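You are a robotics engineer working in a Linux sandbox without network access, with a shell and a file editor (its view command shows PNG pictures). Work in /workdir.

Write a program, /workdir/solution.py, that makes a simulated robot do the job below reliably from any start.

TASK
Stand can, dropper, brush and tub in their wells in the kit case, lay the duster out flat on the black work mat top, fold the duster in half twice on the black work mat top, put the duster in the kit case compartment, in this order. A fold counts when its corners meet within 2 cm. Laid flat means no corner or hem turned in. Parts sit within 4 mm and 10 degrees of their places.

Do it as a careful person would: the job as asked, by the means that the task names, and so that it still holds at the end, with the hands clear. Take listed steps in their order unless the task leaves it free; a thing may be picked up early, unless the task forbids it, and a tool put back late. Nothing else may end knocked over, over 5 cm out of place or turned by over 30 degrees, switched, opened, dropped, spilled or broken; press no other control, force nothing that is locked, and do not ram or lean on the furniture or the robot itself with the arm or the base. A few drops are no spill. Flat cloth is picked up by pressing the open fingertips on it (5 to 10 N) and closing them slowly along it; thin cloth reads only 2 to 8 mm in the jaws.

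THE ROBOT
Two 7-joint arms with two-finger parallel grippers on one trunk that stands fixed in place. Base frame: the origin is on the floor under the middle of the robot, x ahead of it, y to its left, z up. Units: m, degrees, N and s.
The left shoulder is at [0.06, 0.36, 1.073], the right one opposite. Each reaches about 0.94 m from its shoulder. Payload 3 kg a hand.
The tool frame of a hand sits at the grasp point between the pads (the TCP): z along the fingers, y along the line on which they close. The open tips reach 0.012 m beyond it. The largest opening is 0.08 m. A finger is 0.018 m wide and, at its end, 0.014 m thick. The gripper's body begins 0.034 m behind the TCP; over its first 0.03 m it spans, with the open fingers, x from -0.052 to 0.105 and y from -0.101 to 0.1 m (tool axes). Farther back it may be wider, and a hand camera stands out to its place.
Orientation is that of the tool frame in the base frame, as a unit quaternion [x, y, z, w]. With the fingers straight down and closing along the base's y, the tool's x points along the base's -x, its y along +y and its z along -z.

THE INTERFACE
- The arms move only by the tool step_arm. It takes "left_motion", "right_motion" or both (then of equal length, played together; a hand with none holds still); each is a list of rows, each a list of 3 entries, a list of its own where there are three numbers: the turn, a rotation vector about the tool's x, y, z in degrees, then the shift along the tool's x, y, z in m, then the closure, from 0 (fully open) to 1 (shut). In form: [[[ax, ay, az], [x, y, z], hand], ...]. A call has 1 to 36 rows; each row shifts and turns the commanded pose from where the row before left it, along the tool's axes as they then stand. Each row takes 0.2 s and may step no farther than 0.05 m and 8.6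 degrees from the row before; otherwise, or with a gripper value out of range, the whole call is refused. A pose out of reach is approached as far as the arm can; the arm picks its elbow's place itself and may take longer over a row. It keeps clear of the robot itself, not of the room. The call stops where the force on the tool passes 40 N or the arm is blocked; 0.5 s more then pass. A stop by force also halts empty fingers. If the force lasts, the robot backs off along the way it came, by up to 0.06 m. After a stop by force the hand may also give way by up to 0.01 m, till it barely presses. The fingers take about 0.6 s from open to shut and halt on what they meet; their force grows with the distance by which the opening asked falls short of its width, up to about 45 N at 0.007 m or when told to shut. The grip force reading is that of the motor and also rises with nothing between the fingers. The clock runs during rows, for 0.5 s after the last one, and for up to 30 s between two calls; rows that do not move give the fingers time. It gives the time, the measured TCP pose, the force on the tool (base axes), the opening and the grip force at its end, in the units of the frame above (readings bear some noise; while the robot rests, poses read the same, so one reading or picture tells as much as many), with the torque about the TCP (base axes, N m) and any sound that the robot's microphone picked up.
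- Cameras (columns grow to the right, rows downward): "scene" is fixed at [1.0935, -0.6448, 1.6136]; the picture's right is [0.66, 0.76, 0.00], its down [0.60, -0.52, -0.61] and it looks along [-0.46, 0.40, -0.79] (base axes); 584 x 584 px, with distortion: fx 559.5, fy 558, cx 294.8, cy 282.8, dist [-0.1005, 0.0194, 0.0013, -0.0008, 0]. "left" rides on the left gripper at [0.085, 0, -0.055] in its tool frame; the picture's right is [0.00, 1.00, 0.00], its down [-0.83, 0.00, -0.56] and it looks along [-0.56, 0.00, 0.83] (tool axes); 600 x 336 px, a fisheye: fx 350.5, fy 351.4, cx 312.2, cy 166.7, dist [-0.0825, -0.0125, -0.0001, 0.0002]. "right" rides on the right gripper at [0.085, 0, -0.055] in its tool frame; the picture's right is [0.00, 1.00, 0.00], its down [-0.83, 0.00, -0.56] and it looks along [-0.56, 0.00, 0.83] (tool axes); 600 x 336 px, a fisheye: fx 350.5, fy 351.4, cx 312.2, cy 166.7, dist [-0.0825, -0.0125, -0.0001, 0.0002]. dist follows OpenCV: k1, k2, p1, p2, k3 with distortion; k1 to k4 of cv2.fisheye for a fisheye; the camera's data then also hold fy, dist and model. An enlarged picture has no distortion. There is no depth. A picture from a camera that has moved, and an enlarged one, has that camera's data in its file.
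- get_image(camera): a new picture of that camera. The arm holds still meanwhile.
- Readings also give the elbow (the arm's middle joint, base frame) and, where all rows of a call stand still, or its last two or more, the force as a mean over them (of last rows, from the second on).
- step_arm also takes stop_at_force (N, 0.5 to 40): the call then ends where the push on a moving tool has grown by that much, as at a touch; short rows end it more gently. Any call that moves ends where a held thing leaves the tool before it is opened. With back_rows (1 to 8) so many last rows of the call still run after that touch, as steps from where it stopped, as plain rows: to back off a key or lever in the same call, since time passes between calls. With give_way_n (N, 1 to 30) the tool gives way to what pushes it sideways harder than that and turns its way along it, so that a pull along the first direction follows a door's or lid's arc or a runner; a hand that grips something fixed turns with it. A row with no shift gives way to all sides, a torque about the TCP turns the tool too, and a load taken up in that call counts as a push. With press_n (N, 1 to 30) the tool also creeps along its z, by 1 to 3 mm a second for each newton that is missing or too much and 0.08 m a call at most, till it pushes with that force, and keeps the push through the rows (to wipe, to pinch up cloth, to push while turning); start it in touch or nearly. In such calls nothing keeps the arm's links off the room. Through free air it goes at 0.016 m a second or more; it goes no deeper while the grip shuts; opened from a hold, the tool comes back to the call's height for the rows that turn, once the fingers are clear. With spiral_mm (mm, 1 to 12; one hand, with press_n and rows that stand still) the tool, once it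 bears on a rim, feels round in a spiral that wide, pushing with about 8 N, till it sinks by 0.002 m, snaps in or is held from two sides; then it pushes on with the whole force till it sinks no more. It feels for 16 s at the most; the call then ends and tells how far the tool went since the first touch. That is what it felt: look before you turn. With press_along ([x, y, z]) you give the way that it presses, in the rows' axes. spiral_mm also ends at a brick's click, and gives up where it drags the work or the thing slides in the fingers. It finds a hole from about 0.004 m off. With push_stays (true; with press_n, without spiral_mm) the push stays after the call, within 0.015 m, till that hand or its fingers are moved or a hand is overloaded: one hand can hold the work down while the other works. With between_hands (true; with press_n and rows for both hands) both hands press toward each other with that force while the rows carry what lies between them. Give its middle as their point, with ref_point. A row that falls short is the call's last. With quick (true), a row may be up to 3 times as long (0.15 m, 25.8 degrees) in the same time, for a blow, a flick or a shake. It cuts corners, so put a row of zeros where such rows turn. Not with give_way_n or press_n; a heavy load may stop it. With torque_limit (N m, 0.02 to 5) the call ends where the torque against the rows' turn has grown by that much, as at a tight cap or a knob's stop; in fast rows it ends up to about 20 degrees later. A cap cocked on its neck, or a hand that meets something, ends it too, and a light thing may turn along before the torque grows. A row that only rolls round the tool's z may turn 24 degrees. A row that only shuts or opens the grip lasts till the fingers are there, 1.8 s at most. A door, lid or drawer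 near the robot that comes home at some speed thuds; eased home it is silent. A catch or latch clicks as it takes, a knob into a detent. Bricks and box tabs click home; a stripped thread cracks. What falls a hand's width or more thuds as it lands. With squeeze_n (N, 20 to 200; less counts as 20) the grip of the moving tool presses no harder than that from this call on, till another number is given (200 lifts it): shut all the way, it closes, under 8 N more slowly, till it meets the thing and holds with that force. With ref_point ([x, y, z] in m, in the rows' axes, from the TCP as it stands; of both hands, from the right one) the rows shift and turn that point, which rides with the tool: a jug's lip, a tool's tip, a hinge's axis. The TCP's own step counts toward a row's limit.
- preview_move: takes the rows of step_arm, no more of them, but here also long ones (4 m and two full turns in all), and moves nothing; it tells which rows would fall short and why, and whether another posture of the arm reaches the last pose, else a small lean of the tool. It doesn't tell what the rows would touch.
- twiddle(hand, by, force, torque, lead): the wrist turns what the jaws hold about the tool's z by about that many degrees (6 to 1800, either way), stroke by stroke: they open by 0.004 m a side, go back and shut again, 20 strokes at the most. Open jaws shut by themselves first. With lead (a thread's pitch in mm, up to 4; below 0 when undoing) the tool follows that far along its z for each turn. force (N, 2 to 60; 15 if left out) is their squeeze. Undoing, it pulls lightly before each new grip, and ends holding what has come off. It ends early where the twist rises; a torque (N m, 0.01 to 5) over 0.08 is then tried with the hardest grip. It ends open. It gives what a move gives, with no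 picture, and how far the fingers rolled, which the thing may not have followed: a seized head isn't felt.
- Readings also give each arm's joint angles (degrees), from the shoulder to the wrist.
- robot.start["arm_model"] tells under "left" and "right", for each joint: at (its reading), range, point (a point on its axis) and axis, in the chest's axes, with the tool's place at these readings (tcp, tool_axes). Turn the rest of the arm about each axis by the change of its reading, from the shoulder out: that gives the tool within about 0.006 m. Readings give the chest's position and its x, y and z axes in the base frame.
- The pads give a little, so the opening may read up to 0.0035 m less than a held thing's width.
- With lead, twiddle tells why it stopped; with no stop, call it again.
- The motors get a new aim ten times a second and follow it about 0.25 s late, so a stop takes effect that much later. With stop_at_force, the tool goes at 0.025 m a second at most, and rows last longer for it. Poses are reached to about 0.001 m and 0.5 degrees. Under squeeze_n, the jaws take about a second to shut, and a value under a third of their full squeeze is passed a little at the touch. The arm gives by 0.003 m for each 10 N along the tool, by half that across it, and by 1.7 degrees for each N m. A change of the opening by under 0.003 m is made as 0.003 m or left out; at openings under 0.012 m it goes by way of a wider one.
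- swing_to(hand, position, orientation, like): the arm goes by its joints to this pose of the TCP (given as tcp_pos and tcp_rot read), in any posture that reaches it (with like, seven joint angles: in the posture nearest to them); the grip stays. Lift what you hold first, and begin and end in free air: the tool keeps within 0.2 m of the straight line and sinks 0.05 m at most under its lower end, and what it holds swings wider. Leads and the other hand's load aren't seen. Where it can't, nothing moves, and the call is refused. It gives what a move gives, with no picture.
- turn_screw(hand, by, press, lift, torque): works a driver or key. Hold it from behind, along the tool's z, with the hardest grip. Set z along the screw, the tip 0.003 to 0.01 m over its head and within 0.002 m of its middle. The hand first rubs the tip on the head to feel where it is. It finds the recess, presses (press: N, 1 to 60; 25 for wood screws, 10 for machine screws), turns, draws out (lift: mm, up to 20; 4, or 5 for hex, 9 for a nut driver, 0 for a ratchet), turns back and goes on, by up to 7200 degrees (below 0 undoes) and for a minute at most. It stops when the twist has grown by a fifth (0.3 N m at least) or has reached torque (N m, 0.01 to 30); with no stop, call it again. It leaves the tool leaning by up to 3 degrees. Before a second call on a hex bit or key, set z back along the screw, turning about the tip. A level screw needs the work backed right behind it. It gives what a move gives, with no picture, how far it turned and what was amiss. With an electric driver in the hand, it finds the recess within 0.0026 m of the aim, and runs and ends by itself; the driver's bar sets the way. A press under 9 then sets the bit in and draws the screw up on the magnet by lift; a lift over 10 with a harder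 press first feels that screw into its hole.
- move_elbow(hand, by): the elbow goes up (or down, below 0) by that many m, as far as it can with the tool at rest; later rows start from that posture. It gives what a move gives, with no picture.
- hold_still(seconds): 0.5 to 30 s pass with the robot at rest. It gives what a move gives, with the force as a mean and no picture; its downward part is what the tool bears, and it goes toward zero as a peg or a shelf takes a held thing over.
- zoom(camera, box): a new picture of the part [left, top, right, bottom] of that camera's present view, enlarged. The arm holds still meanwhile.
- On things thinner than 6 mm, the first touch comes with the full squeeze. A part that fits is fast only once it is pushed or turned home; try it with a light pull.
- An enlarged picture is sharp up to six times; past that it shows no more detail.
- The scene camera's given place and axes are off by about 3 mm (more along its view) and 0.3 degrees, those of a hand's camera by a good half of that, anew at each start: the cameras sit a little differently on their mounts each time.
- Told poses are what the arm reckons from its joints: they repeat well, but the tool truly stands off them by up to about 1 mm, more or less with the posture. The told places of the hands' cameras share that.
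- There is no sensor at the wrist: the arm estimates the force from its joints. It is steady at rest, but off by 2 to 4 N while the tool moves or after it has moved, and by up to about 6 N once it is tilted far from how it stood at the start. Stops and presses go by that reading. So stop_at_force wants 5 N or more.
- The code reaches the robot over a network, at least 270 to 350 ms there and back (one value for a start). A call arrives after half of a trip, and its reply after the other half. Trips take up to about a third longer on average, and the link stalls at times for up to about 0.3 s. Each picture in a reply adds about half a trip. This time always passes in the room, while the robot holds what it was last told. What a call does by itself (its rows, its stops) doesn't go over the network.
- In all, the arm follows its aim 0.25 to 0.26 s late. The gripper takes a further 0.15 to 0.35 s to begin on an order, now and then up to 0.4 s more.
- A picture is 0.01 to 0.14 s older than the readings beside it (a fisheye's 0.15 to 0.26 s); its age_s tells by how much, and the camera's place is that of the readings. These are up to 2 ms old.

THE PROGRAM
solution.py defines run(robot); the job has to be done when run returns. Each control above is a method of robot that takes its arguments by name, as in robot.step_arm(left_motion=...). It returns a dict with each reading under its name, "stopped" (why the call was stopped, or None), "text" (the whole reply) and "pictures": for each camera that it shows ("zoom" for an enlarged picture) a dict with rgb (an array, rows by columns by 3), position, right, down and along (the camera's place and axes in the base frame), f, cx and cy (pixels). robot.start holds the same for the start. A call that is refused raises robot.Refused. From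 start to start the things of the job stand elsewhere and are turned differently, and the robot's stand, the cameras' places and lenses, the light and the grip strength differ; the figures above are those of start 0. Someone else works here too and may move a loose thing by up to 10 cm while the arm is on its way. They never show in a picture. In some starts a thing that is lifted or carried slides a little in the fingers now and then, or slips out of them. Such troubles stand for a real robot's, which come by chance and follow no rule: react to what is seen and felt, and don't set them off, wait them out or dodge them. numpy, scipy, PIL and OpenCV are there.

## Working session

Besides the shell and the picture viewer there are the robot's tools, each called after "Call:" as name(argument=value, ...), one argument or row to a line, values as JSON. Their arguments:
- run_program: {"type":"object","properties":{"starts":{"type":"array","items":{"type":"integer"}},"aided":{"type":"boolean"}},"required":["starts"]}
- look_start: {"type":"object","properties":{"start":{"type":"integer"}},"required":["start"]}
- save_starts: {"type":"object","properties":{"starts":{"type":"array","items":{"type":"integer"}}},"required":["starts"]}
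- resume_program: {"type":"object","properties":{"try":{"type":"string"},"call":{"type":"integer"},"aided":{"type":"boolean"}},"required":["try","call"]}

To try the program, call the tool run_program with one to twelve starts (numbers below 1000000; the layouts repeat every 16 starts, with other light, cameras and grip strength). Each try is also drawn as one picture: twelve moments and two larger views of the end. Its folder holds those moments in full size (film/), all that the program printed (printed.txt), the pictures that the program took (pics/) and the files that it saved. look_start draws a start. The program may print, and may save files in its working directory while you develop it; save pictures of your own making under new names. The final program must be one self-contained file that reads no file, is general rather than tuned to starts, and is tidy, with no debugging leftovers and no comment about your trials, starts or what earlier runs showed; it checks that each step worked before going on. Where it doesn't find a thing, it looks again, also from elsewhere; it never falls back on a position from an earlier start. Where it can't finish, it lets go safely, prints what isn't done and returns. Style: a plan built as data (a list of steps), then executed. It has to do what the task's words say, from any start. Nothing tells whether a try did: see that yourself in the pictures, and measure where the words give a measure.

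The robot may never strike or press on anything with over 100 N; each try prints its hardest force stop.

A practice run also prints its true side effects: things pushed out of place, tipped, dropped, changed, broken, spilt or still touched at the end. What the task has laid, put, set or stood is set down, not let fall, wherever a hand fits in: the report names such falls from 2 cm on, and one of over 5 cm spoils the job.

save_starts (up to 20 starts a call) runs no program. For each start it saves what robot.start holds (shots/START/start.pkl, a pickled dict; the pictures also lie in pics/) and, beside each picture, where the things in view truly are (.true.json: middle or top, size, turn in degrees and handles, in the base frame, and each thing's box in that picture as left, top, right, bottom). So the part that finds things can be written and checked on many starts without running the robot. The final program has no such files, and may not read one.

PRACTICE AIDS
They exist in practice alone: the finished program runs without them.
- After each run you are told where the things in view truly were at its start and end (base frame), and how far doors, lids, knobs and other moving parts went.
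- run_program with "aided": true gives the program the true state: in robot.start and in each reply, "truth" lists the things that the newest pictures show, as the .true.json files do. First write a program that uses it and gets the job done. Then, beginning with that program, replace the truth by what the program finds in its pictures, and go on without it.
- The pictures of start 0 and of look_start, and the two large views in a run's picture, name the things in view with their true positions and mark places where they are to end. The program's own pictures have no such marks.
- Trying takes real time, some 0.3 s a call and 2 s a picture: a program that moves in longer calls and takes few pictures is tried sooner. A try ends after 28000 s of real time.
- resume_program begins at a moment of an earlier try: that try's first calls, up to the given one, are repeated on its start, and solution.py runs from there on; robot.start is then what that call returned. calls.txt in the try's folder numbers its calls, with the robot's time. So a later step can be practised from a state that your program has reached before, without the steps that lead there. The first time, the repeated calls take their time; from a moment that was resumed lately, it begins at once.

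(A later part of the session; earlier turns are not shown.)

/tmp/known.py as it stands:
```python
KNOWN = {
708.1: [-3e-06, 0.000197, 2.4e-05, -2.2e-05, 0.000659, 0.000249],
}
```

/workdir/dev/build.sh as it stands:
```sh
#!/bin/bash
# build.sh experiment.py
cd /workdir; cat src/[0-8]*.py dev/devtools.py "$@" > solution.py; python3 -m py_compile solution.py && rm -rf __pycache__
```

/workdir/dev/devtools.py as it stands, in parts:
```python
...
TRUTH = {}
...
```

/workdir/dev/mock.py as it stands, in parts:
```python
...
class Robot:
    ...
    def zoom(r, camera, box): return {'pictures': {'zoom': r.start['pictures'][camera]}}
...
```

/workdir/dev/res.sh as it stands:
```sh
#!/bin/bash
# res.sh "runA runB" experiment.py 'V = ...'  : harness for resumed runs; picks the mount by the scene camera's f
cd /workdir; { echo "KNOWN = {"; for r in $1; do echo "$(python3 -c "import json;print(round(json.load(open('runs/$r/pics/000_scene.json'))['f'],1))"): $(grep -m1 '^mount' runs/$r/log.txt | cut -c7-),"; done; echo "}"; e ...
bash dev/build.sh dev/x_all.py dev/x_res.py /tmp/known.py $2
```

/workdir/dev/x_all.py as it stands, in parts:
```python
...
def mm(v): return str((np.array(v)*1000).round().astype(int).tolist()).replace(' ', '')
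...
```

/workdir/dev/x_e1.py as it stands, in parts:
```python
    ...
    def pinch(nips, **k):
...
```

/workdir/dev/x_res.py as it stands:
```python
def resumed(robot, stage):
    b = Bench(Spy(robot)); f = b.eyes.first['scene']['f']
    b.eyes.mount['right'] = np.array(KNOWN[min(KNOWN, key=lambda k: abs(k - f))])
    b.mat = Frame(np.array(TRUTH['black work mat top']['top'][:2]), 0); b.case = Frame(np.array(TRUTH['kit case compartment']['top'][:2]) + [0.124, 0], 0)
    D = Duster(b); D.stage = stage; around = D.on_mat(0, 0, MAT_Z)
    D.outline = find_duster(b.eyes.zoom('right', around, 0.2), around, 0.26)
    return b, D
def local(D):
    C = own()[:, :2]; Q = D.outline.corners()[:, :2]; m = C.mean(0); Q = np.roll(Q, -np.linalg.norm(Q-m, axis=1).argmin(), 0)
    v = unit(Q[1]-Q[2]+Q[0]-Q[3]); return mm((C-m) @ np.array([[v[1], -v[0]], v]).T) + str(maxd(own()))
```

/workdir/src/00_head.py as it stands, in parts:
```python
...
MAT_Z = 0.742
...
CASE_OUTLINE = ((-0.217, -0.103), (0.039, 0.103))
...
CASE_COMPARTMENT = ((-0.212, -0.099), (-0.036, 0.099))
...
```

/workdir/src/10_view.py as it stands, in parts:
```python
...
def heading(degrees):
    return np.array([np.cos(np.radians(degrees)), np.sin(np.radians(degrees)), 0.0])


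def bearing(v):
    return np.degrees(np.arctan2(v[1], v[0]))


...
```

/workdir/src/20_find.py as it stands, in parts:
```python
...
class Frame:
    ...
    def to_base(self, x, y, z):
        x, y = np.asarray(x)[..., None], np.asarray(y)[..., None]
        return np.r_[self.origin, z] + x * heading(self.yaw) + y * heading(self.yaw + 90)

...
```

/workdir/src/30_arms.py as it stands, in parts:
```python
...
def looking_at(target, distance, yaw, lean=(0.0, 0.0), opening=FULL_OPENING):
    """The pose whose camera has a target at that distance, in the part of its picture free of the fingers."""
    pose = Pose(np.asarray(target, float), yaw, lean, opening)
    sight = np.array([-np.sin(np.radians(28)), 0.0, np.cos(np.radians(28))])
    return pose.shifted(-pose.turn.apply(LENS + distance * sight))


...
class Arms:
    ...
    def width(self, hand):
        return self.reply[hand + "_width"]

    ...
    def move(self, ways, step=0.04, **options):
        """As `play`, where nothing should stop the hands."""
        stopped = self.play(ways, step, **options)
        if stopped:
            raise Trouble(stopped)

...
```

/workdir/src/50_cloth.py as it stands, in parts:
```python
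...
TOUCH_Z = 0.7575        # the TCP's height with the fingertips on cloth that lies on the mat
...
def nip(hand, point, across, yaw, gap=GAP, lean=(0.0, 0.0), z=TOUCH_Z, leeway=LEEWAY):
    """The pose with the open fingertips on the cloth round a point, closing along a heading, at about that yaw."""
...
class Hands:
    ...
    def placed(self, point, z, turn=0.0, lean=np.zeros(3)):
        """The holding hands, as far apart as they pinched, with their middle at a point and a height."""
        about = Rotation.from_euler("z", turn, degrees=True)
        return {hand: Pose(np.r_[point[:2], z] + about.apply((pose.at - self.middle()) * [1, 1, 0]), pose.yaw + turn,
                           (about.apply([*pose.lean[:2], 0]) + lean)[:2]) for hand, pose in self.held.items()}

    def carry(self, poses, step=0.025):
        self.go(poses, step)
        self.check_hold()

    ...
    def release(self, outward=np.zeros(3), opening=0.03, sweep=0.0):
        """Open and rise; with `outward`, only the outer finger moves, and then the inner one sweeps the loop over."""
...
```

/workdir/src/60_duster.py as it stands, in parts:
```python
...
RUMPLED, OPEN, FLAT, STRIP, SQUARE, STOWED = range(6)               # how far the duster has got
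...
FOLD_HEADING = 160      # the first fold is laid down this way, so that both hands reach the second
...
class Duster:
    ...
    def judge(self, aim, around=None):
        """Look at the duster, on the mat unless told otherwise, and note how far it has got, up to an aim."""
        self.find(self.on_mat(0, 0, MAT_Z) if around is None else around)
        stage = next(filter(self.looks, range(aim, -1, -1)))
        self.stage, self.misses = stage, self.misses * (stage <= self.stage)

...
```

```bash
cd /workdir; cat src/40_parts.py
```

```text
# ---------------------------------------------------------------- the bench

TRAVEL_Z = 0.93         # an empty hand passes over everything on the bench at this height
PARKED = {"left": Pose(np.array([0.45, 0.48, 1.05]), -45.0, opening=FULL_OPENING),
          "right": Pose(np.array([0.50, -0.45, 1.02]), 0.0, opening=FULL_OPENING)}


class Bench:
    """The robot at its bench, and where the case and the mat are."""

    def __init__(self, robot):
        self.arms = Arms(robot)
        self.eyes = Eyes(robot, self.arms)
        self.case = self.mat = None

    def has_bearings(self):
        return self.eyes.mount["right"] is not None

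    def way_to(self, hand, pose):
        """The way of an empty hand to a pose, over everything."""
        return [end.raised_to(TRAVEL_Z) for end in (self.arms.pose[hand], pose) if end.at[2] < TRAVEL_Z] + [pose]

    def travel(self, hand, pose):
        self.arms.move({hand: self.way_to(hand, pose)}, step=0.048)

    def overviews(self):
        """Pictures of the whole bench, from one place after another."""
        yield View(self.eyes.first["scene"])
        for hand in SHOULDERS:
            self.travel(hand, PARKED[hand].shifted([-0.15, 0, 0]))
        yield self.eyes.look("scene")
        for y in (-0.5, -0.15):
            self.travel("right", looking_at([0.75, y, TABLE_Z], 0.5, 0))
            yield self.eyes.look("right")

    def get_bearings(self):
        """Find the mat and the case, and seat the right hand's camera by the wells."""
        self.case = self.mat = None
        for view in self.overviews():
            self.case, self.mat = self.case or find_case(view), self.mat or find_mat(view)
            if self.case and self.mat:
                break
        else:
            raise Trouble("the mat or the case is not to be seen")
        self.travel("left", PARKED["left"])
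        views = []
        for yaw, tilt, distance in ((90, 20, 0.28), (0, 0, 0.30), (0, 15, 0.22), (-90, 20, 0.26)):
            middle = self.case.to_base(0, 0, CASE_BLOCK_Z)
            self.travel("right", looking_at(middle, distance, yaw, (tilt, 0)))
            views.append(self.eyes.zoom("right", middle, 0.11 if views else 0.13))
            if len(views) == 1:
                self.case = find_case(views[0]) or self.case
        self.case, mount, on_rim = fit_wells(views, self.case)
        if on_rim < 0.6:
            raise Trouble("the wells are not where they seemed to be")
        self.eyes.mount["right"] = mount

    def look_at_case(self):
        """Find the case anew from above; returns the picture."""
        for distance, radius in ((0.45, 0.2), (0.6, 0.3)):
            middle = self.case.to_base(*np.mean(CASE_OUTLINE, 0), CASE_RIM_Z)
            self.travel("right", looking_at(middle, distance, 0))
            view = self.eyes.zoom("right", middle, radius)
            case = follow_case(view, self.case)
            if case:
                self.case = case
                return view
        raise Trouble("the case is not to be seen")

    def clear_hands(self):
        """Open the hands where they are, and take them away from the bench."""
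        arms = self.arms
        for hand, parked in PARKED.items():
            arms.play({hand: [arms.pose[hand].opened(min(arms.width(hand) + 0.01, FULL_OPENING))]})
            arms.play({hand: self.way_to(hand, parked)}, step=0.048)

    def ground(self, around, reach):
        """Points of whatever a thing may rest on near a place."""
        points = grid(np.subtract(around[:2], reach), np.add(around[:2], reach), 0.0015, TABLE_Z).reshape(-1, 3)
        points[np.abs(self.mat.from_base(points)).max(1) < MAT_SIDE / 2, 2] = MAT_Z
        for box, z in ((CASE_OUTLINE, CASE_FLOOR_Z), (CASE_BLOCK, CASE_BLOCK_Z)):
            points[within(self.case.from_base(points), box), 2] = z
        return points


# ---------------------------------------------------------------- standing the parts in their wells

LOOK_Z = 0.862          # no point of a hand is lower than this while it looks at a part
WELL_DEPTH = CASE_BLOCK_Z - CASE_FLOOR_Z
LOOKOUTS = ((-0.05, 0.16, -90, 12), (-0.05, 0.16, 90, 12), (-0.05, 0.0, 0, 10), (-0.05, 0.42, 0, 10),
            (0.15, 0.1, 0, 25), (-0.05, -0.2, 0, 10))       # x and y in the case's frame, the hand's yaw and tilt
TAPS = [radius * heading(a) for radius, step in ((0, 360), (0.0015, 60), (0.003, 40)) for a in range(0, 360, step)]


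def grip_point(part, foot, axis):
    """Where the jaws take a part: by its top, but with the fingertips clear of the table."""
    point = foot + axis * part.grip_height
    return np.r_[point[:2], max(point[2], MAT_Z + 0.017)]


def grips(part, foot, axis, tilt, opening):
    """The poses that hold a part, the fingers tilted that much against its axis; below zero, with the camera on top."""
    upright = range(-100, 131, 10) if tilt >= 0 else range(140, 201, 10)
    for azimuth in upright if stands(axis) else [a for a in bearing(axis) + [0, 360] if -150 < a < 215]:
        pose = Pose(grip_point(part, foot, axis), azimuth, tilt * heading(azimuth)[:2], opening)
        yield pose if stands(axis) else pose.tipped(UP, axis)


def backed_off(pose):
    """The pose drawn back along the fingers till the whole hand is above the tallest part."""
    lowest = clearance(pose, np.zeros((0, 3))) + MAT_Z
    return pose.shifted(pose.pointing * max(LOOK_Z - lowest, 0.045) / pose.pointing[2])


def rate_grip(pose, obstacles):
    """How good a grip pose is: room around the hand on its way in counts most."""
    if pose.pointing[2] > -0.5 or min(reach_left("right", end) for end in (pose, backed_off(pose))) < 0:
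        return -1.0
    room = min(clearance(pose.toward(backed_off(pose), share), obstacles) for share in (0, 0.3, 0.6))
    return min(room, 0.012) + 0.1 * min(reach_left("right", pose), 0.02) - 0.00001 * abs(pose.yaw - 15)


class Parts:
    """Finds the parts and stands them in their wells with the right hand."""

    def __init__(self, bench):
        self.bench, self.arms, self.eyes = bench, bench.arms, bench.eyes
        self.spots = {}         # foot and axis of each part
        self.seated = []
        self.unsure = set()     # parts that may have fallen over
        self.hold = None        # foot and axis, in the tool frame, of the part in the hand

    def well(self, part):
        return self.bench.case.to_base(0, part.well_y, CASE_FLOOR_Z)

    def is_seated(self, part):
        return part in self.seated

    def loose(self):
        return [part for part in PARTS if part not in self.seated]

    def obstacles(self, but):
        spots = {**self.spots, **{part: (self.well(part), UP) for part in self.seated}}
        return np.concatenate([case_skin(self.bench.case)]
                              + [part_skin(part, *spot) for part, spot in spots.items() if part is not but])

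    def note(self, view, parts, around, reach):
        """Note those of the parts that a picture shows near a place, and return them."""
        ground, found = self.bench.ground(around, reach), []
        for part in parts:
            known = self.spots.get(part)
            spot = (find_fallen_part if known is None and part in self.unsure else find_part)(view, part, ground)
            if spot:
                found.append(part)
                if known is None or np.linalg.norm(spot[0] - known[0]) > 0.008:
                    self.spots[part] = spot
        return found

    def survey(self, wanted):
        """Look from several sides till all loose parts are found, and farther off till the wanted one is."""
        self.spots = {}
        for k, (x, y, yaw, tilt) in enumerate(LOOKOUTS):
            middle = self.bench.case.to_base(x, y, TABLE_Z + 0.03)
            self.bench.travel("right", looking_at(middle, 0.42, yaw, tilt * heading(yaw)[:2]))
            for side in (-0.11, 0.11):
                missing = [part for part in self.loose() if part not in self.spots]
                if not missing or k > 2 and wanted not in missing:
                    return
                self.note(self.eyes.zoom("right", middle + side * heading(yaw + 90), 0.19), missing, middle, 0.35)
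            if len(self.spots) == len(self.loose()):
                return
        if wanted not in self.spots:
            self.unsure.add(wanted)
            raise Trouble(f"the {wanted.name} is not to be seen")

    def goals(self, part):
        """Where to take a part, and with which tilts: to its well; else to the mat, upright or at least lying handily."""
        rest, tilts = self.bench.mat.to_base(-0.02, -0.04, MAT_Z), (0, 10, 20, 25, 30, 38)
        return [((self.well(part), UP), tilts), ((rest, UP), tilts + (-35, -50, -58)),
                ((rest + part.radius * UP, heading(130)), (90, 75))]

    def plan_grip(self, part):
        """The pose that takes a part, the one that puts it down with that grip, and its foot and axis there; or None."""
        obstacles = self.obstacles(part)
        for goal, tilts in self.goals(part):
            options = []
            for tilt in tilts:
                picks, places = (sorted(((rate_grip(pose, obstacles), pose) for pose in
                                         grips(part, *spot, tilt, part.grip_width + slack)), key=lambda rated: -rated[0])[:3]
                                 for spot, slack in ((self.spots[part], 0.018), (goal, 0.008)))
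                options += [(min(a, b) + 0.2 * (a + b) - 0.00004 * abs(tilt), pick, place)
                            for a, pick in picks for b, place in places if a > 0.001 and b > 0.002]
            for _, pick, place in sorted(options, key=lambda option: -option[0])[:12]:
                way = [*self.bench.way_to("right", backed_off(pick)), pick, pick.shifted(0.07 * UP),
                       place.shifted(0.07 * UP), place, backed_off(place)]
                if self.arms.can_follow("right", way):
                    return pick, place, goal
        return None

    def roll_clear(self, part):
        """Roll a lying part, under the shut fingertips, toward the side where it has more room."""
        obstacles = self.obstacles(part)
        foot, axis = self.spots.pop(part)
        middle, across = foot + axis * part.height * 0.35, unit(np.cross(UP, axis))
        side = max((across, -across), key=lambda way: cKDTree(obstacles).query(middle + 0.035 * way)[0])

        def rating(pose):
            return min(rate_grip(pose.shifted(way * side), obstacles) for way in (0, 0.036))

        pose = max((Pose(middle + (part.radius + 0.012) * UP - 0.008 * side, yaw) for yaw in range(-130, 200, 10)), key=rating)
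        if rating(pose) < 0.003:
            raise Trouble(f"there is no room to roll the {part.name}")
        self.bench.travel("right", backed_off(pose))
        self.arms.move({"right": [pose.shifted(0.008 * UP)]}, step=0.005, stop_at_force=7)
        self.arms.play({"right": [pose.shifted(-0.004 * UP)]}, step=0.002, stop_at_force=5)
        self.arms.play({"right": [self.arms.pose["right"].shifted(0.036 * side)]}, step=0.003, press_n=5)

    def look_at_lying(self, part):
        """Measure a part that seems to lie from close by, and from another side."""
        foot, axis = self.spots.pop(part)
        middle = foot + axis * part.height / 2
        self.bench.travel("right", looking_at(middle, 0.3, 0 if abs(axis[0]) < 0.7 else 70))
        self.note(self.eyes.zoom("right", middle, 0.1), [part], middle, 0.1)

    def look_from_grip(self, part, pick):
        """Measure a standing part from before its grip; returns the grip, or None if things are not as planned."""
        self.bench.travel("right", backed_off(pick))
        before = dict(self.spots)
        if part in self.note(self.eyes.look("right"), list(before), pick.at, 0.16):
            foot, axis = self.spots[part]
            view = self.eyes.zoom("right", foot + axis * part.height / 2, 0.65 * part.height)
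            for shift, lean in ((0.01, 0.01), (0.003, 0.05)):
                foot, axis, quality = fit_part(view, part, foot, axis, (shift, shift, 0.0005), lean)
            if quality > 0.5:
                self.spots[part] = (foot, axis)
                pick = replace(pick, at=grip_point(part, foot, axis))
                undisturbed = all(self.spots[other] is spot for other, spot in before.items() if other is not part)
                roomy = undisturbed or rate_grip(pick, self.obstacles(part)) > 0.004
                return pick if roomy and np.linalg.norm(foot - before[part][0]) < 0.012 else None
            self.unsure.add(part)
        del self.spots[part]
        return None

    def line_up(self, part):
        """Find a part and bring the hand before it; returns what `plan_grip` does."""
        for _ in range(5):
            if part not in self.spots:
                self.survey(part)
            if not stands(self.spots[part][1]):
                self.look_at_lying(part)
            if part not in self.spots:
                continue
            plan = self.plan_grip(part)
            if stands(self.spots[part][1]):
                if plan is None:
                    del self.spots[part]
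                    raise Trouble(f"there is no room to take the {part.name}")
                pick = self.look_from_grip(part, plan[0])
                if pick:
                    return pick, *plan[1:]
            elif plan:
                self.bench.travel("right", backed_off(plan[0]))
                return plan
            else:
                self.roll_clear(part)
        raise Trouble(f"the {part.name} cannot be made out")

    def held(self, pose, hold):
        """Foot and axis, in the base frame, of a part that a hand at a pose holds."""
        return pose.at + pose.turn.apply(hold[0]), pose.turn.apply(hold[1])

    def measure_held(self, part, hold):
        """The foot and axis of the held part in the tool frame, starting from an earlier measure; None if unseen."""
        pose = self.arms.pose["right"]
        foot, axis = self.held(pose, hold)
        view = self.eyes.zoom("right", foot + axis * part.grip_height * 0.45, 0.6 * part.grip_height + 0.015)
        fits = [fit_part(view, part, foot - axis * sunk, axis, (0.004, 0.004, 0.006), 0.1, (0, part.grip_height - 0.012))
                for sunk in (0, 0.005, 0.01, -0.005)]
        foot, axis, quality = max(fits, key=lambda fit: fit[2])
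        return pose.turn.inv().apply([foot - pose.at, axis]) if quality > 0.5 else None

    def take(self, part, pick):
        """Grip a part. Returns by how much the camera misjudges its foot and axis in the jaws."""
        arms = self.arms
        foot, axis = self.spots.pop(part)
        self.unsure.add(part)
        arms.move({"right": [pick.toward(backed_off(pick), 0.75)]}, step=0.02)
        arms.move({"right": [pick]}, step=0.005, stop_at_force=7)
        arms.move({"right": [pick.opened(0)]})
        if abs(arms.width("right") - part.grip_width) > 0.007:
            raise Trouble(f"the {part.name} is not in the jaws")
        pose = arms.pose["right"]
        self.hold = pose.turn.inv().apply([foot - pose.at, axis])
        self.hold[0, 1] = -self.hold[1, 1] * part.grip_height       # the jaws centre it
        seen = self.measure_held(part, self.hold)
        return np.zeros((2, 3)) if seen is None else seen - self.hold

    def carry(self, part, goal):
        """Carry the part in the hand to a pose, no higher than needed: straight, or round the wells."""
        start, obstacles = self.arms.pose["right"], self.obstacles(part)
        nearest, aside = cKDTree(obstacles), -0.07 * heading(self.bench.case.yaw)

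        def clear(way):
            poses = [a.toward(b, share) for a, b in zip(way, way[1:]) for share in np.linspace(0, 1, 13)]
            skin = np.concatenate([part_skin(part, *self.held(pose, self.hold)) for pose in poses])
            return skin[:, 2].min() > MAT_Z + 0.012 and nearest.query(skin)[0].min() > 0.014 and all(
                clearance(pose, obstacles) > 0.012 for pose in poses)

        ways = ([pose.raised_to(z) for pose in (start, *via, goal)]
                for z in np.arange(max(start.at[2], goal.at[2]), 1.0, 0.01)
                for via in ([], [goal.shifted(aside)], [start.shifted(aside), goal.shifted(aside)]))
        way = next(filter(clear, ways), [start.raised_to(1.0), goal.raised_to(1.0)])
        self.arms.move({"right": [*way, goal]}, step=0.03)

    def seat(self, foot, axis):
        """The pose, turned as little as may be, that brings the held part to a foot and an axis."""
        pose = self.arms.pose["right"]
        pose = pose.tipped(pose.turn.apply(self.hold[1]), axis)
        return replace(pose, at=foot - pose.turn.apply(self.hold[0]))

    def refit_case(self, view):
        """Follow a small shift of the case by the rims of its empty wells; tells whether they were found."""
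        known = self.bench.case
        for shift, enough in [(np.zeros(3), 0.3)] + [(0.009 * heading(a), 0.55) for a in range(0, 360, 60)]:
            case, _, on_rim = fit_wells([view], replace(known, origin=known.origin + shift[:2]), self.loose(),
                                        self.eyes.mount["right"])
            if on_rim > enough and abs(case.yaw - known.yaw) < 4:
                self.bench.case = case
                return True
        return False

    def tap_into_well(self, seat):
        """Let the held part down to its seat; where it meets the rim, try again a little to the side."""
        arms = self.arms
        arms.move({"right": [seat.shifted((WELL_DEPTH + 0.02) * UP)]}, step=0.02)
        for offset in TAPS:
            aim, now = seat.shifted(offset), arms.pose["right"]
            over = aim.shifted((WELL_DEPTH + 0.006) * UP)
            arms.move({"right": [now.raised_to(max(over.at[2], now.at[2])), over]}, step=0.02)
            if not arms.play({"right": [aim.shifted((WELL_DEPTH - 0.009) * UP)]}, step=0.002, stop_at_force=7):
                arms.play({"right": [aim.shifted(-0.006 * UP)]}, step=0.003, stop_at_force=7)
            if arms.pose["right"].at[2] < seat.at[2] + 0.009:
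                return True
        arms.move({"right": [seat.shifted((WELL_DEPTH + 0.035) * UP)]})
        return False

    def lower_into_well(self, part, misjudged):
        """Line the held part up with its well by sight, and let it down till it stands on the well's floor."""
        seen = self.measure_held(part, self.hold + misjudged)
        if seen is not None and (np.linalg.norm(seen - misjudged - self.hold, axis=1) > (0.003, 0.04)).any():
            self.hold = seen - misjudged        # it has slid in the jaws
        view = self.eyes.look("right")
        in_sight = view.shows([self.well(other) + WELL_DEPTH * UP for other in self.loose() if other is not part] or
                              [self.well(part) + WELL_DEPTH * UP], border=25).mean()
        if not self.refit_case(view) and in_sight > 0.6:
            raise Trouble("the wells are not where they were")
        if not self.tap_into_well(self.seat(self.well(part), UP)):
            raise Trouble(f"the {part.name} does not go into its well")

    def set_down(self, part, place, goal):
        """Carry the held part to the mat and lower it there."""
        self.carry(part, place.shifted(0.02 * UP))
        self.arms.play({"right": [self.seat(*goal).shifted(rise * UP) for rise in (0.015, -0.008)]},
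                       step=0.002, stop_at_force=6)
        self.let_go()
        self.spots[part] = goal

    def let_go(self):
        self.hold = None
        opened = self.arms.pose["right"].opened(self.arms.width("right") + 0.01)
        self.arms.move({"right": [opened]})
        self.arms.play({"right": [backed_off(opened)]}, step=0.015)

    def check_wells(self):
        """Look at the row of wells and note which parts sit in theirs."""
        middle = self.bench.case.to_base(0, 0, CASE_BLOCK_Z + 0.03)
        self.bench.travel("right", looking_at(middle, 0.27, self.bench.case.yaw, (15, 0)))
        view = self.eyes.zoom("right", middle, 0.12)
        empty = [part for part in PARTS if not fills_well(view, part, self.well(part))]
        self.seated = [part for part in PARTS if part not in empty]
        if empty:
            self.refit_case(view)
        self.seated = [part for part in self.seated if sits_at(view, part, self.well(part))]

    def stand(self, part):
        """Take a part and stand it in its well, by way of the mat where no grip suits both ends."""
        for _ in range(4):
            pick, place, goal = self.line_up(part)
            misjudged = self.take(part, pick)
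            if np.allclose(goal[0], self.well(part)):
                self.carry(part, place.opened(0).shifted(0.06 * UP))
                self.lower_into_well(part, misjudged)
                self.let_go()
                self.check_wells()
                return
            self.set_down(part, place.opened(0), goal)

    def recover(self, part):
        """After a mishap: set down what the hand still holds, and find the case again."""
        self.arms.read(self.arms.robot.hold_still(seconds=1.0))
        pose = self.arms.pose["right"]
        if self.hold is not None and self.arms.width("right") > 0.005:
            axis, rest = self.held(pose, self.hold)[1], self.goals(part)[1][0][0]
            goal = (rest, UP) if axis[2] > 0.5 else (rest + part.radius * UP, unit(axis * [1, 1, 0]))
            self.set_down(part, self.seat(*goal), goal)
        else:
            self.let_go()
        self.bench.look_at_case()
        self.check_wells()
```

```bash
cd /workdir; cat src/20_find.py; cat dev/x_all.py dev/devtools.py dev/x_res.py dev/x_e1.py dev/x_s1.py
```

```text
# Each colour is a box in (log red/green, log blue/green, log brightness).
COLOURS = {
    "red": ((0.42, 9), (-0.45, 9), (0, 9)),
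    "blue": ((-9, -0.22), (0.16, 9), (0, 9)),
    "leaf": ((-9, -0.36), (-9, -0.15), (0, 9)),
    "wood": ((0.03, 0.38), (-0.62, -0.20), (3.5, 9)),
    "black": ((-0.12, 0.22), (-0.22, 0.04), (0, 4.1)),
    "label": ((-0.16, 0.14), (-0.18, 0.16), (4.1, 9)),
    "table": ((-0.34, -0.10), (-0.27, -0.02), (4.2, 9)),
    "mat": ((-0.15, 0.07), (-0.03, 0.20), (3.5, 4.65)),
    "yellow": ((0.0, 0.46), (-9, -0.30), (3.0, 9)),
}


def colour_map(view, colour):
    """How well each pixel fits a colour, from 0 to 1."""
    logs = np.log(cv2.GaussianBlur(view.rgb, (0, 0), 0.7) + 8)
    features = (logs[..., 0] - logs[..., 1], logs[..., 2] - logs[..., 1], logs.mean(-1))
    fit = np.ones(logs.shape[:2], np.float32)
    for value, (low, high), soft in zip(features, COLOURS[colour], (0.05, 0.05, 0.15)):
        fit *= ramp(value, low - soft, low + soft) * (1 - ramp(value, high - soft, high + soft))
    return fit


# ---------------------------------------------------------------- the case and the mat

@dataclass
class Frame:
    """A level frame on the table."""
    origin: np.ndarray
    yaw: float

    def to_base(self, x, y, z):
        x, y = np.asarray(x)[..., None], np.asarray(y)[..., None]
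        return np.r_[self.origin, z] + x * heading(self.yaw) + y * heading(self.yaw + 90)

    def from_base(self, points):
        offset = np.asarray(points)[..., :2] - self.origin
        return np.stack([offset @ heading(self.yaw)[:2], offset @ heading(self.yaw + 90)[:2]], -1)


def within(xy, box, margin=0.0):
    return ((xy >= np.add(box[0], margin)) & (xy <= np.subtract(box[1], margin))).all(-1)


def match_pattern(view, image, z, pattern, radius, yaws, step):
    """The frame at which a level pattern (values and mask over its own x, y) fits an image best, and the fit."""
    plane = grid(np.subtract(BENCH[0], 0.1), np.add(BENCH[1], 0.1), step, z)
    flat = view.sample(plane, image)
    cells = grid((-radius, -radius), (radius + step / 2, radius + step / 2), step, z)
    middle = len(cells) // 2
    best = (None, -1.0)
    for yaw in yaws:
        values, mask = pattern(Frame(np.zeros(2), yaw).from_base(cells))
        mask = (mask / mask.sum()).astype(np.float32)
        values = values - (values * mask).sum()
        values = (values / np.sqrt((values ** 2 * mask).sum()) * mask).astype(np.float32)
        product, mean, square = (cv2.matchTemplate(a, b, cv2.TM_CCORR)
                                 for a, b in ((flat, values), (flat, mask), (flat ** 2, mask)))
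        fit = product / np.sqrt(np.maximum(square - mean ** 2, 0) + 0.003)
        i, j = np.unravel_index(fit.argmax(), fit.shape)
        if fit[i, j] > best[1]:
            best = (Frame(plane[i + middle, j + middle, :2], float(yaw)), float(fit[i, j]))
    return best


def find_case(view):
    """The case, roughly, by its pale block with the four dark wells."""
    def pattern(xy):
        values = within(xy, CASE_BLOCK).astype(float)
        for part in PARTS:
            values[np.hypot(xy[..., 0], xy[..., 1] - part.well_y) < part.well_radius] = 0
        return values, within(xy, ((-0.075, -0.103), CASE_OUTLINE[1]))

    brightness = np.log(view.rgb.mean(-1) + 8)
    case, fit = match_pattern(view, brightness, CASE_BLOCK_Z, pattern, 0.132, range(-180, 180, 6), 0.003)
    return case if fit > 0.45 else None


def follow_case(view, case):
    """The case, roughly, by its outline on the green table, whatever it holds."""
    def pattern(xy):
        xy = xy + middle
        return within(xy, CASE_OUTLINE).astype(float), within(xy, CASE_OUTLINE, -0.025) & ~within(xy, CASE_OUTLINE, 0.03)

    middle = np.mean(CASE_OUTLINE, 0)
    found, fit = match_pattern(view, -colour_map(view, "table"), CASE_RIM_Z, pattern, 0.201,
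                               case.yaw + np.arange(-30, 31, 2), 0.003)
    return replace(found, origin=found.to_base(*-middle, 0)[:2]) if fit > 0.6 else None


def find_mat(view):
    """The mat, roughly: a dark square on the green table."""
    def pattern(xy):
        size = np.abs(xy).max(-1)
        return (size < MAT_SIDE / 2).astype(float), (size < MAT_SIDE / 2 + 0.02) & (size > MAT_SIDE / 2 - 0.04)

    darkness = colour_map(view, "mat") - colour_map(view, "table")
    mat, fit = match_pattern(view, darkness, MAT_Z, pattern, 0.272, range(-45, 45, 3), 0.004)
    return mat if fit > 0.5 else None


def edge_offsets(view, points, normals, span, rising=False):
    """How far along each normal the clearest edge lies, and its strength (zero where none is seen)."""
    offsets = np.linspace(-span, span, 61)
    lines = points[:, None] + normals[:, None] * offsets[:, None]
    slope = ndimage.gaussian_filter1d(np.sqrt(view.sample(lines)), 0.0004 / (span / 30), axis=1, order=1,
                                      mode="nearest") / (span / 30) * 0.001
    strength = slope.sum(-1) / np.sqrt(3) if rising else np.linalg.norm(slope, axis=-1)
    peak = (strength * (1 - 0.5 * (offsets / span) ** 2)).argmax(1)
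    seen = view.shows(lines).all(1) & (peak > 1) & (peak < len(offsets) - 2)
    return offsets[peak], np.where(seen, strength[np.arange(len(points)), peak], 0.0)


def fit_wells(views, case, wells=PARTS, mount=None):
    """Fit the case to the wells' rims; without a known mount, fit the camera's seat as well."""
    around = np.array([heading(a) for a in range(0, 360, 6)])
    start = np.r_[case.origin, np.radians(case.yaw), CASE_BLOCK_Z, np.zeros(6) if mount is None else mount]
    spread = np.r_[0.1, 0.1, 0.5 if mount is None else 0.1, 0.002, np.repeat([0.003, 0.002], 3) * (1 if mount is None else 1e-3)]

    def centres(x):
        for view in views:
            view.seat(x[4:])
        return Frame(x[:2], np.degrees(x[2])).to_base(np.zeros(len(wells)), [p.well_y for p in wells], x[3])

    def misfit(scaled):
        x = start + scaled * spread
        middles, errors = centres(x), [np.tile(scaled, 150)]
        for view, k, local in rays:
            ray = local @ view.axes.T
            hits = view.origin + ray * (x[3] - view.origin[2]) / ray[:, 2:]
            errors.append((np.linalg.norm(hits - middles[k], axis=1) - wells[k].well_radius) / 0.0005)
        return np.concatenate(errors)

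    scaled = np.zeros(len(start))
    for span in (0.007, 0.004, 0.002):
        middles, rays = centres(start + scaled * spread), []
        for view in views:
            for k, part in enumerate(wells):
                rim = middles[k] + around * part.well_radius
                offset, strength = edge_offsets(view, rim, around, span, rising=True)
                rays.append((view, k, ((rim + around * offset[:, None] - view.origin) @ view.axes)[strength > 0.3]))
        scaled = least_squares(misfit, scaled, loss="soft_l1" if span > 0.005 else "cauchy").x
    x = start + scaled * spread
    on_rim = (np.abs(misfit(scaled)[150 * len(start):]) < 1).sum() / (len(around) * len(views) * len(wells))
    return Frame(x[:2], np.degrees(x[2])), x[4:], on_rim


# ---------------------------------------------------------------- the parts

def stands(axis):
    return axis[2] > 0.9


def part_maps(view, part):
    return {colour: colour_map(view, colour) for colour in {band[2] for band in part.bands}}


def part_scores(view, maps, part, feet, axis):
    """How well the part's colours fit the picture with its foot at each of `feet`, from 0 to 1."""
    sight = view.origin - feet - axis * part.height / 2
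    sight /= np.linalg.norm(sight, axis=1, keepdims=True)
    steep = sight @ axis
    facing = sight - steep[:, None] * axis
    facing /= np.linalg.norm(facing, axis=1, keepdims=True) + 1e-9
    side = np.cross(axis, facing)

    def points(heights, radii, angles):
        h, r, a = (v.reshape(-1, 1) for v in np.broadcast_arrays(heights, radii, np.radians(angles)))
        return feet[:, None] + h * axis + r * (np.cos(a) * facing[:, None] + np.sin(a) * side[:, None])

    top = part.rings[-1][1]
    patches = [(part.bands[-1][2], points(part.height, 0.7 * top, np.arange(0, 360, 60)),
                points(part.height, top + 0.005, [120, 180, 240]), np.pi * top ** 2 * np.maximum(steep, 0))]
    for low, high, colour in part.bands:
        heights = np.linspace(low, high, 3)[:, None]
        radii = part.radius_at(heights)
        patches.append((colour, points(heights, radii, [-55, -20, 20, 55]), points(heights, radii + 0.005, [-90, 90]),
                        2 * radii.mean() * (high - low) * np.sqrt(1 - steep ** 2)))
    logs, total = 0.0, 1e-9
    for colour, skin, beside, area in patches:
        fit = view.sample(skin, maps[colour]).mean(1)
        if colour == "label":
            fit = ramp(fit, -0.1, 0.7)
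        fit = fit * (1 - (0.3 if colour == "label" else 0.9) * view.sample(beside, maps[colour]).mean(1))
        logs = logs + np.sqrt(area) * np.log(fit + 0.03)
        total = total + np.sqrt(area)
    return np.exp(logs / total)


def find_part(view, part, ground, lying=False):
    """The foot and axis of the part where it stands, or lies, on one of the ground's points; None if unseen."""
    maps = part_maps(view, part)
    marks = [((low + high) / 2, cv2.dilate(maps[colour], np.ones((5, 5), np.uint8)))
             for low, high, colour in part.bands if colour != "label"]
    if lying:
        ground = ground + part.radius * UP
        ground = ground[view.sample(ground, marks[0][1]) > 0.2]
    best = (0.5, None)
    for axis in [heading(a) for a in range(0, 360, 8)] if lying else [UP]:
        feet = ground - axis * marks[0][0] * lying
        for height, nearby in marks:
            if len(feet):
                facing = view.origin - feet
                facing -= np.outer(facing @ axis, axis)
                facing /= np.linalg.norm(facing, axis=1, keepdims=True) + 1e-9
                feet = feet[view.sample(feet + axis * height + facing * part.radius_at(height), nearby) > 0.2]
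        if len(feet):
            feet = feet[::len(feet) // (1000 if lying else 8000) + 1]
            scores = part_scores(view, maps, part, feet, axis)
            close = (scores >= 0.93 * scores.max()) & (np.linalg.norm(feet - feet[scores.argmax()], axis=1) < 0.01)
            best = max(best, (scores.max(), (feet[close].mean(0), axis)), key=lambda found: found[0])
    return best[1]


def part_outline(view, part, foot, axis, heights):
    """Points of the part's visible rings and sides between two heights, with the directions across them."""
    facing = view.origin - foot
    facing = unit(facing - facing @ axis * axis)
    side = np.cross(axis, facing)
    points, tangents = [], []
    for height, radius in part.rings:
        top_seen = height == part.height and (view.origin - foot) @ axis > height
        for a in np.radians(np.arange(-174, 180, 12) if top_seen else np.arange(-66, 67, 12)):
            points.append(foot + height * axis + radius * (np.cos(a) * facing + np.sin(a) * side))
            tangents.append(np.cos(a) * side - np.sin(a) * facing)
    distance = (view.origin - foot) @ facing
    for height in np.arange(0.003, part.height - 0.003, 0.002):
        radius = part.radius_at(height)
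        lean = radius / distance
        for sign in (-1, 1):
            points.append(foot + height * axis + radius * (lean * facing + sign * np.sqrt(1 - lean ** 2) * side))
            tangents.append(axis)
    points = np.array(points)
    normals = np.cross(tangents, points - view.origin)
    kept = np.abs((points - foot) @ axis - np.mean(heights)) <= np.ptp(heights) / 2 + 1e-6
    return points[kept], (normals / np.linalg.norm(normals, axis=1, keepdims=True))[kept]


def fit_part(view, part, foot, axis, shift, lean, heights=(0, 1), spans=(0.004, 0.002, 0.001)):
    """Refine a part's foot and axis by its edges. `shift` and `lean` tell how far they may be off."""
    first_foot, first_axis = foot, axis
    stiffness = 1 / np.r_[shift, [lean] * 3]
    for span in spans:
        points, normals = part_outline(view, part, foot, axis, heights)
        offset, strength = edge_offsets(view, points, normals, span)
        pivot = foot + axis * part.grip_height
        moved = np.r_[pivot - first_foot - first_axis * part.grip_height, np.cross(first_axis, axis)]
        rows = np.c_[normals, np.cross(points - pivot, normals)]
        change = np.zeros(6)
        for scale in span * np.array([1, 0.5, 0.25, 0.2, 0.2]):
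            weight = ramp(strength, 0.2, 1.2) / (1 + ((rows @ change - offset) / scale) ** 2) / 0.001 ** 2
            change = np.linalg.solve(rows.T * weight @ rows + np.diag(stiffness ** 2),
                                     rows.T * weight @ offset - stiffness ** 2 * moved)
        axis = Rotation.from_rotvec(change[3:]).apply(axis)
        foot = pivot + change[:3] - axis * part.grip_height
    on_edge = (np.abs(rows @ change - offset) < 0.0005) & (strength > 0.3)
    return foot, axis, on_edge.sum() / max(view.shows(points).sum(), 30)


def find_fallen_part(view, part, ground):
    """As `find_part` for a part that may stand or lie: its edges tell which."""
    fits = []
    for lying in (False, True):
        spot = find_part(view, part, ground, lying)
        if spot:
            for shift, lean in ((0.01, 0.01 + 0.15 * lying), (0.003, 0.1)):
                *spot, quality = fit_part(view, part, *spot, (shift, shift, 0.0005), lean)
            fits.append((quality, tuple(spot)))
    quality, spot = max(fits, key=lambda fit: fit[0], default=(0, None))
    return spot if quality > 0.55 else None


def fills_well(view, part, well):
    """Whether the part's colours show above its well."""
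    above = replace(part, bands=tuple(band for band in part.bands if band[0] > CASE_BLOCK_Z - CASE_FLOOR_Z))
    feet = grid(well[:2] - 0.006, well[:2] + 0.007, 0.002, well[2]).reshape(-1, 3)
    return part_scores(view, part_maps(view, above), above, feet, UP).max() > 0.5


def sits_at(view, part, well):
    """Whether the part's edges show it upright and all the way down in its well."""
    foot, axis, quality = fit_part(view, part, well, UP, (0.002, 0.002, 0.004), 0.05, (0.029, 1))
    off = foot + axis * part.height / 2 - well - UP * part.height / 2
    return quality > 0.45 and np.linalg.norm(off[:2]) < 0.006 and off[2] < 0.008 and axis[2] > np.cos(np.radians(8))
import json
def rec(**k): log('REC', json.dumps(k, default=lambda v: np.round(v, 5).tolist()))
def mm(v): return str((np.array(v)*1000).round().astype(int).tolist()).replace(' ', '')
def maxd(C): return round(max(np.linalg.norm(p-q) for p in C for q in C)*1000)
def by_place(C): return [int(np.argmax(C[:, :2] @ d)) for d in ((-1,1), (-1,-1), (1,-1), (1,1))]
STATE = dict(order=[0,1,2,3], notes=[], stage='')
def own():
    t = TRUTH.get('duster'); return None if t is None else np.array(t['own_corners'])[STATE['order']]
_judge = Duster.judge
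def judge(self, aim, around=None):
    _judge(self, aim, around); o = self.outline; C = own()
    log('   JUDGE', aim, self.stage, round(o.share, 3), round(o.bluntest_corner()), TRUTH.get('duster'))
    if C is None: return
    if aim == FLAT: STATE['order'] = by_place(np.array(TRUTH['duster']['own_corners']))
    rec(stage=STATE['stage'], tag='done', aim=aim, got=self.stage, C=own(), Q=o.corners(), n=self.arms.robot.n)
    F = np.array([-heading(FOLD_HEADING), heading(FOLD_HEADING-90)]).T
    if aim == STRIP: STATE['notes'].append(f"f1 {mm((C[3]-C[0])@F)}{mm((C[2]-C[1])@F)}")
    if aim == SQUARE: STATE['notes'].append(f"f2 {maxd(C)} {mm((C-C.mean(0))@F)}")
    if aim == STOWED: STATE['notes'].append(f"end {maxd(C)}")
Duster.judge = judge
_lift = Hands.lift
def lift(self, *rises):
    if STATE['stage'].startswith('fold') and PROBE:
        _lift(self, rises[0]); rises = rises[1:]
        for c in SHOULDERS: self.arms.robot.get_image(camera=c)
        rec(stage=STATE['stage'], tag='lift', C=own(), **{h: self.arms.pose[h].at for h in SHOULDERS}, w=[self.arms.width(h) for h in SHOULDERS], n=self.arms.robot.n)
    _lift(self, *rises)
Hands.lift = lift
_pinch = Hands.pinch
def pinch(self, nips, *a, **k):
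    try: _pinch(self, nips, *a, **k)
    finally:
        if STATE['stage'] in ('fold the duster again', 'put the duster in the compartment'): STATE['notes'].append('w' + '/'.join(f"{self.arms.width(h)*1e3:.1f}" for h in nips))
Hands.pinch = pinch
_plan = plan
def plan(bench):
    def wrap(step):
        def act():
            STATE['stage'] = step.name; log('=====', step.name, 'call', bench.arms.robot.n)
            try: step.act()
            except Exception as e:
                log('TROUBLE', traceback.format_exc() if not isinstance(e, Trouble) else e)
                raise Trouble(str(e).replace('; the commanded pose is now the measured one', '')[-70:]) if isinstance(e, Trouble) else e
        def recover():
            log('===== recover', step.name, 'call', bench.arms.robot.n); step.recover()
        return replace(step, act=act, recover=recover)
    return [wrap(s) for s in _plan(bench)]
_run = run
PROBE = True
def run(robot):
    try: _run(Spy(robot))
    except Exception as e:
        log(traceback.format_exc()); print('CRASH', repr(e)[:200])
    print(*STATE['notes'])


# ======== dev only
import time, traceback, pickle
_LOG = open('log.txt', 'w')
np.set_printoptions(precision=4, suppress=True, linewidth=200)
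def log(*a):
    print(*[round(x, 4) if isinstance(x, float) else x for x in a], file=_LOG, flush=True)
TRUTH = {}
_NAMES = {'can': 'spray can', 'dropper': 'oil dropper', 'brush': 'dusting brush', 'tub': 'swab tub'}
class Spy:
    def __init__(s, robot):
        s._r = robot; s.start = dict(robot.start); s.Refused = robot.Refused; s.n = 0; s.t0 = time.time()
        if not s.start.get('pictures') or len(s.start['pictures']) < 3:
            s.start['pictures'] = {}
            for c in ('scene', 'left', 'right'):
                r = robot.get_image(camera=c); s._t(r); s.start['pictures'][c] = r['pictures'][c]
        s._t(robot.start)
    def _t(s, r):
        for t in r.get('truth', []) or []: TRUTH[t['name']] = t
    def __getattr__(s, name):
        f = getattr(s._r, name)
        def g(**kw):
            r = f(**kw); s.n += 1; s._t(r)
            o = ','.join(f"{k[0]}{len(v)}" if k.endswith('motion') else f'{k}={v}' for k, v in kw.items())
            if name == 'step_arm':
                log(f"#{s.n} t={r['clock']} real={time.time()-s.t0:.0f}", o, 'STOP ' + str(r['stopped']).replace('the force on the tool changed by as much as was asked; the commanded pose now lies on the row\'s line, as far along as the tool got', 'touch').replace('stopped in ', '') if r['stopped'] else '', r.get('sound', ''),
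                    *[f"| {h[0]} {r[h+'_tcp_pos']} F{r[h+'_wrist_force']} w{r[h+'_width']} g{r[h+'_gripper_force']}" for h in ('left', 'right') if h + '_motion' in kw])
                extra = {k: v for k, v in r.items() if k not in s._r.start and k not in ('truth', 'pictures', 'arm_model') and 'joints allow' not in k and 'stopped in' not in k and 'mean force' not in k}
                if extra: log('    extra', extra)
            else:
                log(f"#{s.n}", name, o, *[v for k, v in r.items() if 'fall short' in k])
            return r
        return g
def _wrap(name, show):
    f = globals()[name]
    def g(*a, **k):
        r = f(*a, **k)
        try: log('   ', name, *show(r, *a, **k))
        except Exception as e: log('   ', name, 'logfail', e)
        return r
    globals()[name] = g
def _vs(part, foot, axis):
    t = TRUTH.get(_NAMES[part.name])
    return '' if t is None else f"err {((foot + axis * part.height / 2 - t['centre']) * 1e3).round(1)} tilt {t.get('tilt')}"
_wrap('fit_part', lambda r, v, p, *a, **k: (p.name, r[0], np.degrees(r[1][:2]).round(1), round(r[2], 2), _vs(p, r[0], r[1])))
_wrap('find_part', lambda r, v, p, *a, **k: (p.name, *(r or ())))
_wrap('fills_well', lambda r, v, p, *a, **k: (p.name, r))
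_wrap('sits_at', lambda r, v, p, *a, **k: (p.name, r))
_wrap('follow_case', lambda r, *a, **k: (r,))
_wrap('fit_wells', lambda r, *a, **k: (r[0].origin, round(r[0].yaw, 2), round(r[2], 2)))
_wrap('find_case', lambda r, *a, **k: (r,))
_wrap('find_mat', lambda r, *a, **k: (r,))
_fw = fit_wells
def fit_wells(*a, **k):
    r = _fw(*a, **k)
    if len(a[0]) > 1: log('mount', list(map(float, r[1].round(6))))
    return r
def resumed(robot, stage):
    b = Bench(Spy(robot)); f = b.eyes.first['scene']['f']
    b.eyes.mount['right'] = np.array(KNOWN[min(KNOWN, key=lambda k: abs(k - f))])
    b.mat = Frame(np.array(TRUTH['black work mat top']['top'][:2]), 0); b.case = Frame(np.array(TRUTH['kit case compartment']['top'][:2]) + [0.124, 0], 0)
    D = Duster(b); D.stage = stage; around = D.on_mat(0, 0, MAT_Z)
    D.outline = find_duster(b.eyes.zoom('right', around, 0.2), around, 0.26)
    return b, D
def local(D):
    C = own()[:, :2]; Q = D.outline.corners()[:, :2]; m = C.mean(0); Q = np.roll(Q, -np.linalg.norm(Q-m, axis=1).argmin(), 0)
    v = unit(Q[1]-Q[2]+Q[0]-Q[3]); return mm((C-m) @ np.array([[v[1], -v[0]], v]).T) + str(maxd(own()))
def run(robot):
    b, D = resumed(robot, STRIP); A = b.arms
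    def show(tag): print(tag, *[f"{h[0]} {np.round(A.reply[h+'_elbow'], 2).tolist()} {np.round(A.reply[h+'_joint angles']).astype(int).tolist()} z{A.pose[h].at[2]:.2f}".replace(', ', ',') for h in SHOULDERS])
    show('look')
    def pinch(nips, **k):
        D.hands.leeway = k['leeway']
        try: D.hands.hover(nips)
        except Trouble: pass
        show('hover')
        for hand, by in (('right', 0.1), ('right', -0.06), ('left', 0.1)):
            A.read(robot.move_elbow(hand=hand, by=by)); show(f'{hand}{by}')
            r = robot.preview_move(**{h + '_motion': A.rows(h, [nips[h]]) for h in nips}); print([str(v)[:70] for k, v in r.items() if 'fall short' in k])
        raise SystemExit
    D.hands.pinch = pinch
    try: D.fold_again()
    except SystemExit: pass
def stow(self, gap=0.036, lap=-0.005, lean=8, mode='sled', edge_at=-90, along_at=-90, step=0.014, z=0.80, trail=0, slide=1):
    case, rim, middle, H = self.bench.case, self.outline.rim, self.outline.middle, self.hands
    corners = self.outline.corners(FOLD_HEADING + edge_at)
    out, along = heading(bearing(corners[0] - corners[1]) + 90), heading(case.yaw - 90)
    edge = middle + out * ((rim - middle) @ out)[np.abs(np.cross(rim - middle, out)[:, 2]) < 0.012].max()
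    H.pinch({"right": nip("right", edge - (lap + gap/2) * out, bearing(out), -30 if edge_at == -90 else -120, gap, -lean * out[:2], TOUCH_Z + 0.002)}, {"right": out*slide})
    w = self.arms.width('right'); self.eyes.look('right'); log('   pinched', own())
    turn = (bearing(along) - bearing(out) + 180) % 360 - 180
    x, wall = np.mean(CASE_COMPARTMENT, 0)[0] + 0.008, CASE_OUTLINE[1][1]
    if mode == 'sled':
        stations = ((0.09, 0.78), (0.04, z-0.005), (0, z), (-0.08, z-0.005), (-0.125, 0.778), (-0.158, 0.765))
        def rel():
            self.eyes.look('right'); C = own(); v = -heading(self.arms.pose['right'].yaw - 90); d = C - C.mean(0); return mm(d @ np.array([[v[1], -v[0], 0], v]).T)
        T = [rel()]
        for k, at in enumerate([H.placed(H.middle() + 0.02 * out, 0.775)] + [H.placed(case.to_base(x, wall + y, 0), z_, turn, (lean-trail) * along) for y, z_ in stations]):
            H.carry([at], step=step)
            if k in (1, 3, 4, 5): T.append(rel()); self.eyes.zoom('scene', self.arms.pose['right'].at + [0, 0.05, -0.02], 0.13)
        print(*T)
    else:
        H.carry([H.placed(H.middle() + 0.01 * out, 0.78), H.placed(H.middle() - 0.04 * out, 0.85), H.placed(H.middle() - 0.05 * out, 0.915, turn, lean*along)], step=0.02)
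        stations = ((0.02, 0.915), (0, 0.90), (-0.035, 0.868), (-0.06, 0.845), (-0.11, 0.805), (-0.15, 0.772), (-0.158, 0.765))
        way = [H.placed(case.to_base(x, wall + y, 0), z_, turn, (lean-trail) * along) for y, z_ in stations]
        H.carry(way[:1]); self.eyes.zoom('scene', self.arms.pose['right'].at - 0.06*UP, 0.15); log('   hang', own()); H.carry(way[1:], step=step)
    self.eyes.look('right'); C = own(); held = mm(C[:, :2]-C[:, :2].mean(0))
    H.release(opening=0.022)
    self.judge(STOWED, case.to_base(x, 0, MAT_Z)); print('w', round(w*1e3, 1), 'held', held)
def run(robot):
    b, D = resumed(robot, SQUARE); a = local(D)
    stow(D, **V); print(V, a, local(D), D.stage, round(D.outline.share, 3))
```

```bash
cd /workdir; cat > dev/x_s2.py <<'EOF'
def stow(self, stations, gap=0.029, step=0.014, pics=(), lean=8, dx=0.004):
    case, rim, middle, H = self.bench.case, self.outline.rim, self.outline.middle, self.hands
    corners = self.outline.corners(FOLD_HEADING - 90)
    out, along = heading(bearing(corners[0] - corners[1]) + 90), heading(case.yaw - 90)
    edge = middle + out * ((rim - middle) @ out)[np.abs(np.cross(rim - middle, out)[:, 2]) < 0.012].max()
    x, wall = np.mean(CASE_COMPARTMENT, 0)[0] + dx, CASE_OUTLINE[1][1]
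    target = case.to_base(x, wall, 0.77)
    if pics: self.arms.move({'left': [looking_at(target, 0.55, -90, (0, -28))]})
    H.pinch({"right": nip("right", edge - 0.009 * out, bearing(out), -30, gap, -8 * out[:2], TOUCH_Z + 0.002)}, {"right": out})
    w = self.arms.width('right')
    turn = (bearing(along) - bearing(out) + 180) % 360 - 180
    way = [H.placed(H.middle() + 0.02 * out, 0.775)] + [H.placed(case.to_base(x, wall + y, 0), z, turn, lean * along) for y, z in stations]
    if pics:
        for k, at in enumerate(way):
            H.carry([at], step=step)
            if k in pics: self.eyes.zoom('left', target + [0, 0, 0.02], 0.13)
    else: H.carry(way, step=step)
    H.release(opening=0.022)
    self.judge(STOWED, case.to_base(x, 0, MAT_Z)); print('w', round(w*1e3, 1), 'case', mm(np.array(TRUTH['kit case compartment']['top'][:2]) + [0.124, 0] - case.origin))
def run(robot):
    b, D = resumed(robot, SQUARE); a = local(D)
    stow(D, **V); print(a, local(D), D.stage, round(D.outline.share, 3))
EOF
ls runs | grep 041; bash dev/res.sh "041_start6 041_start9 038_start2" dev/x_s2.py "V=dict(stations=((0.09, 0.78), (0.06,0.789), (0.04, 0.795), (0.02, 0.798), (0, 0.80), (-0.02, 0.80), (-0.04, 0.798), (-0.08, 0.795), (-0.125, 0.778), (-0.158, 0.765)), pics=(1,2,3,4,5,6,7,8))"
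```

```text
041_start1
041_start10
041_start11
041_start12
041_start13
041_start14
041_start15
041_start17
041_start5
041_start6
041_start7
041_start9
```

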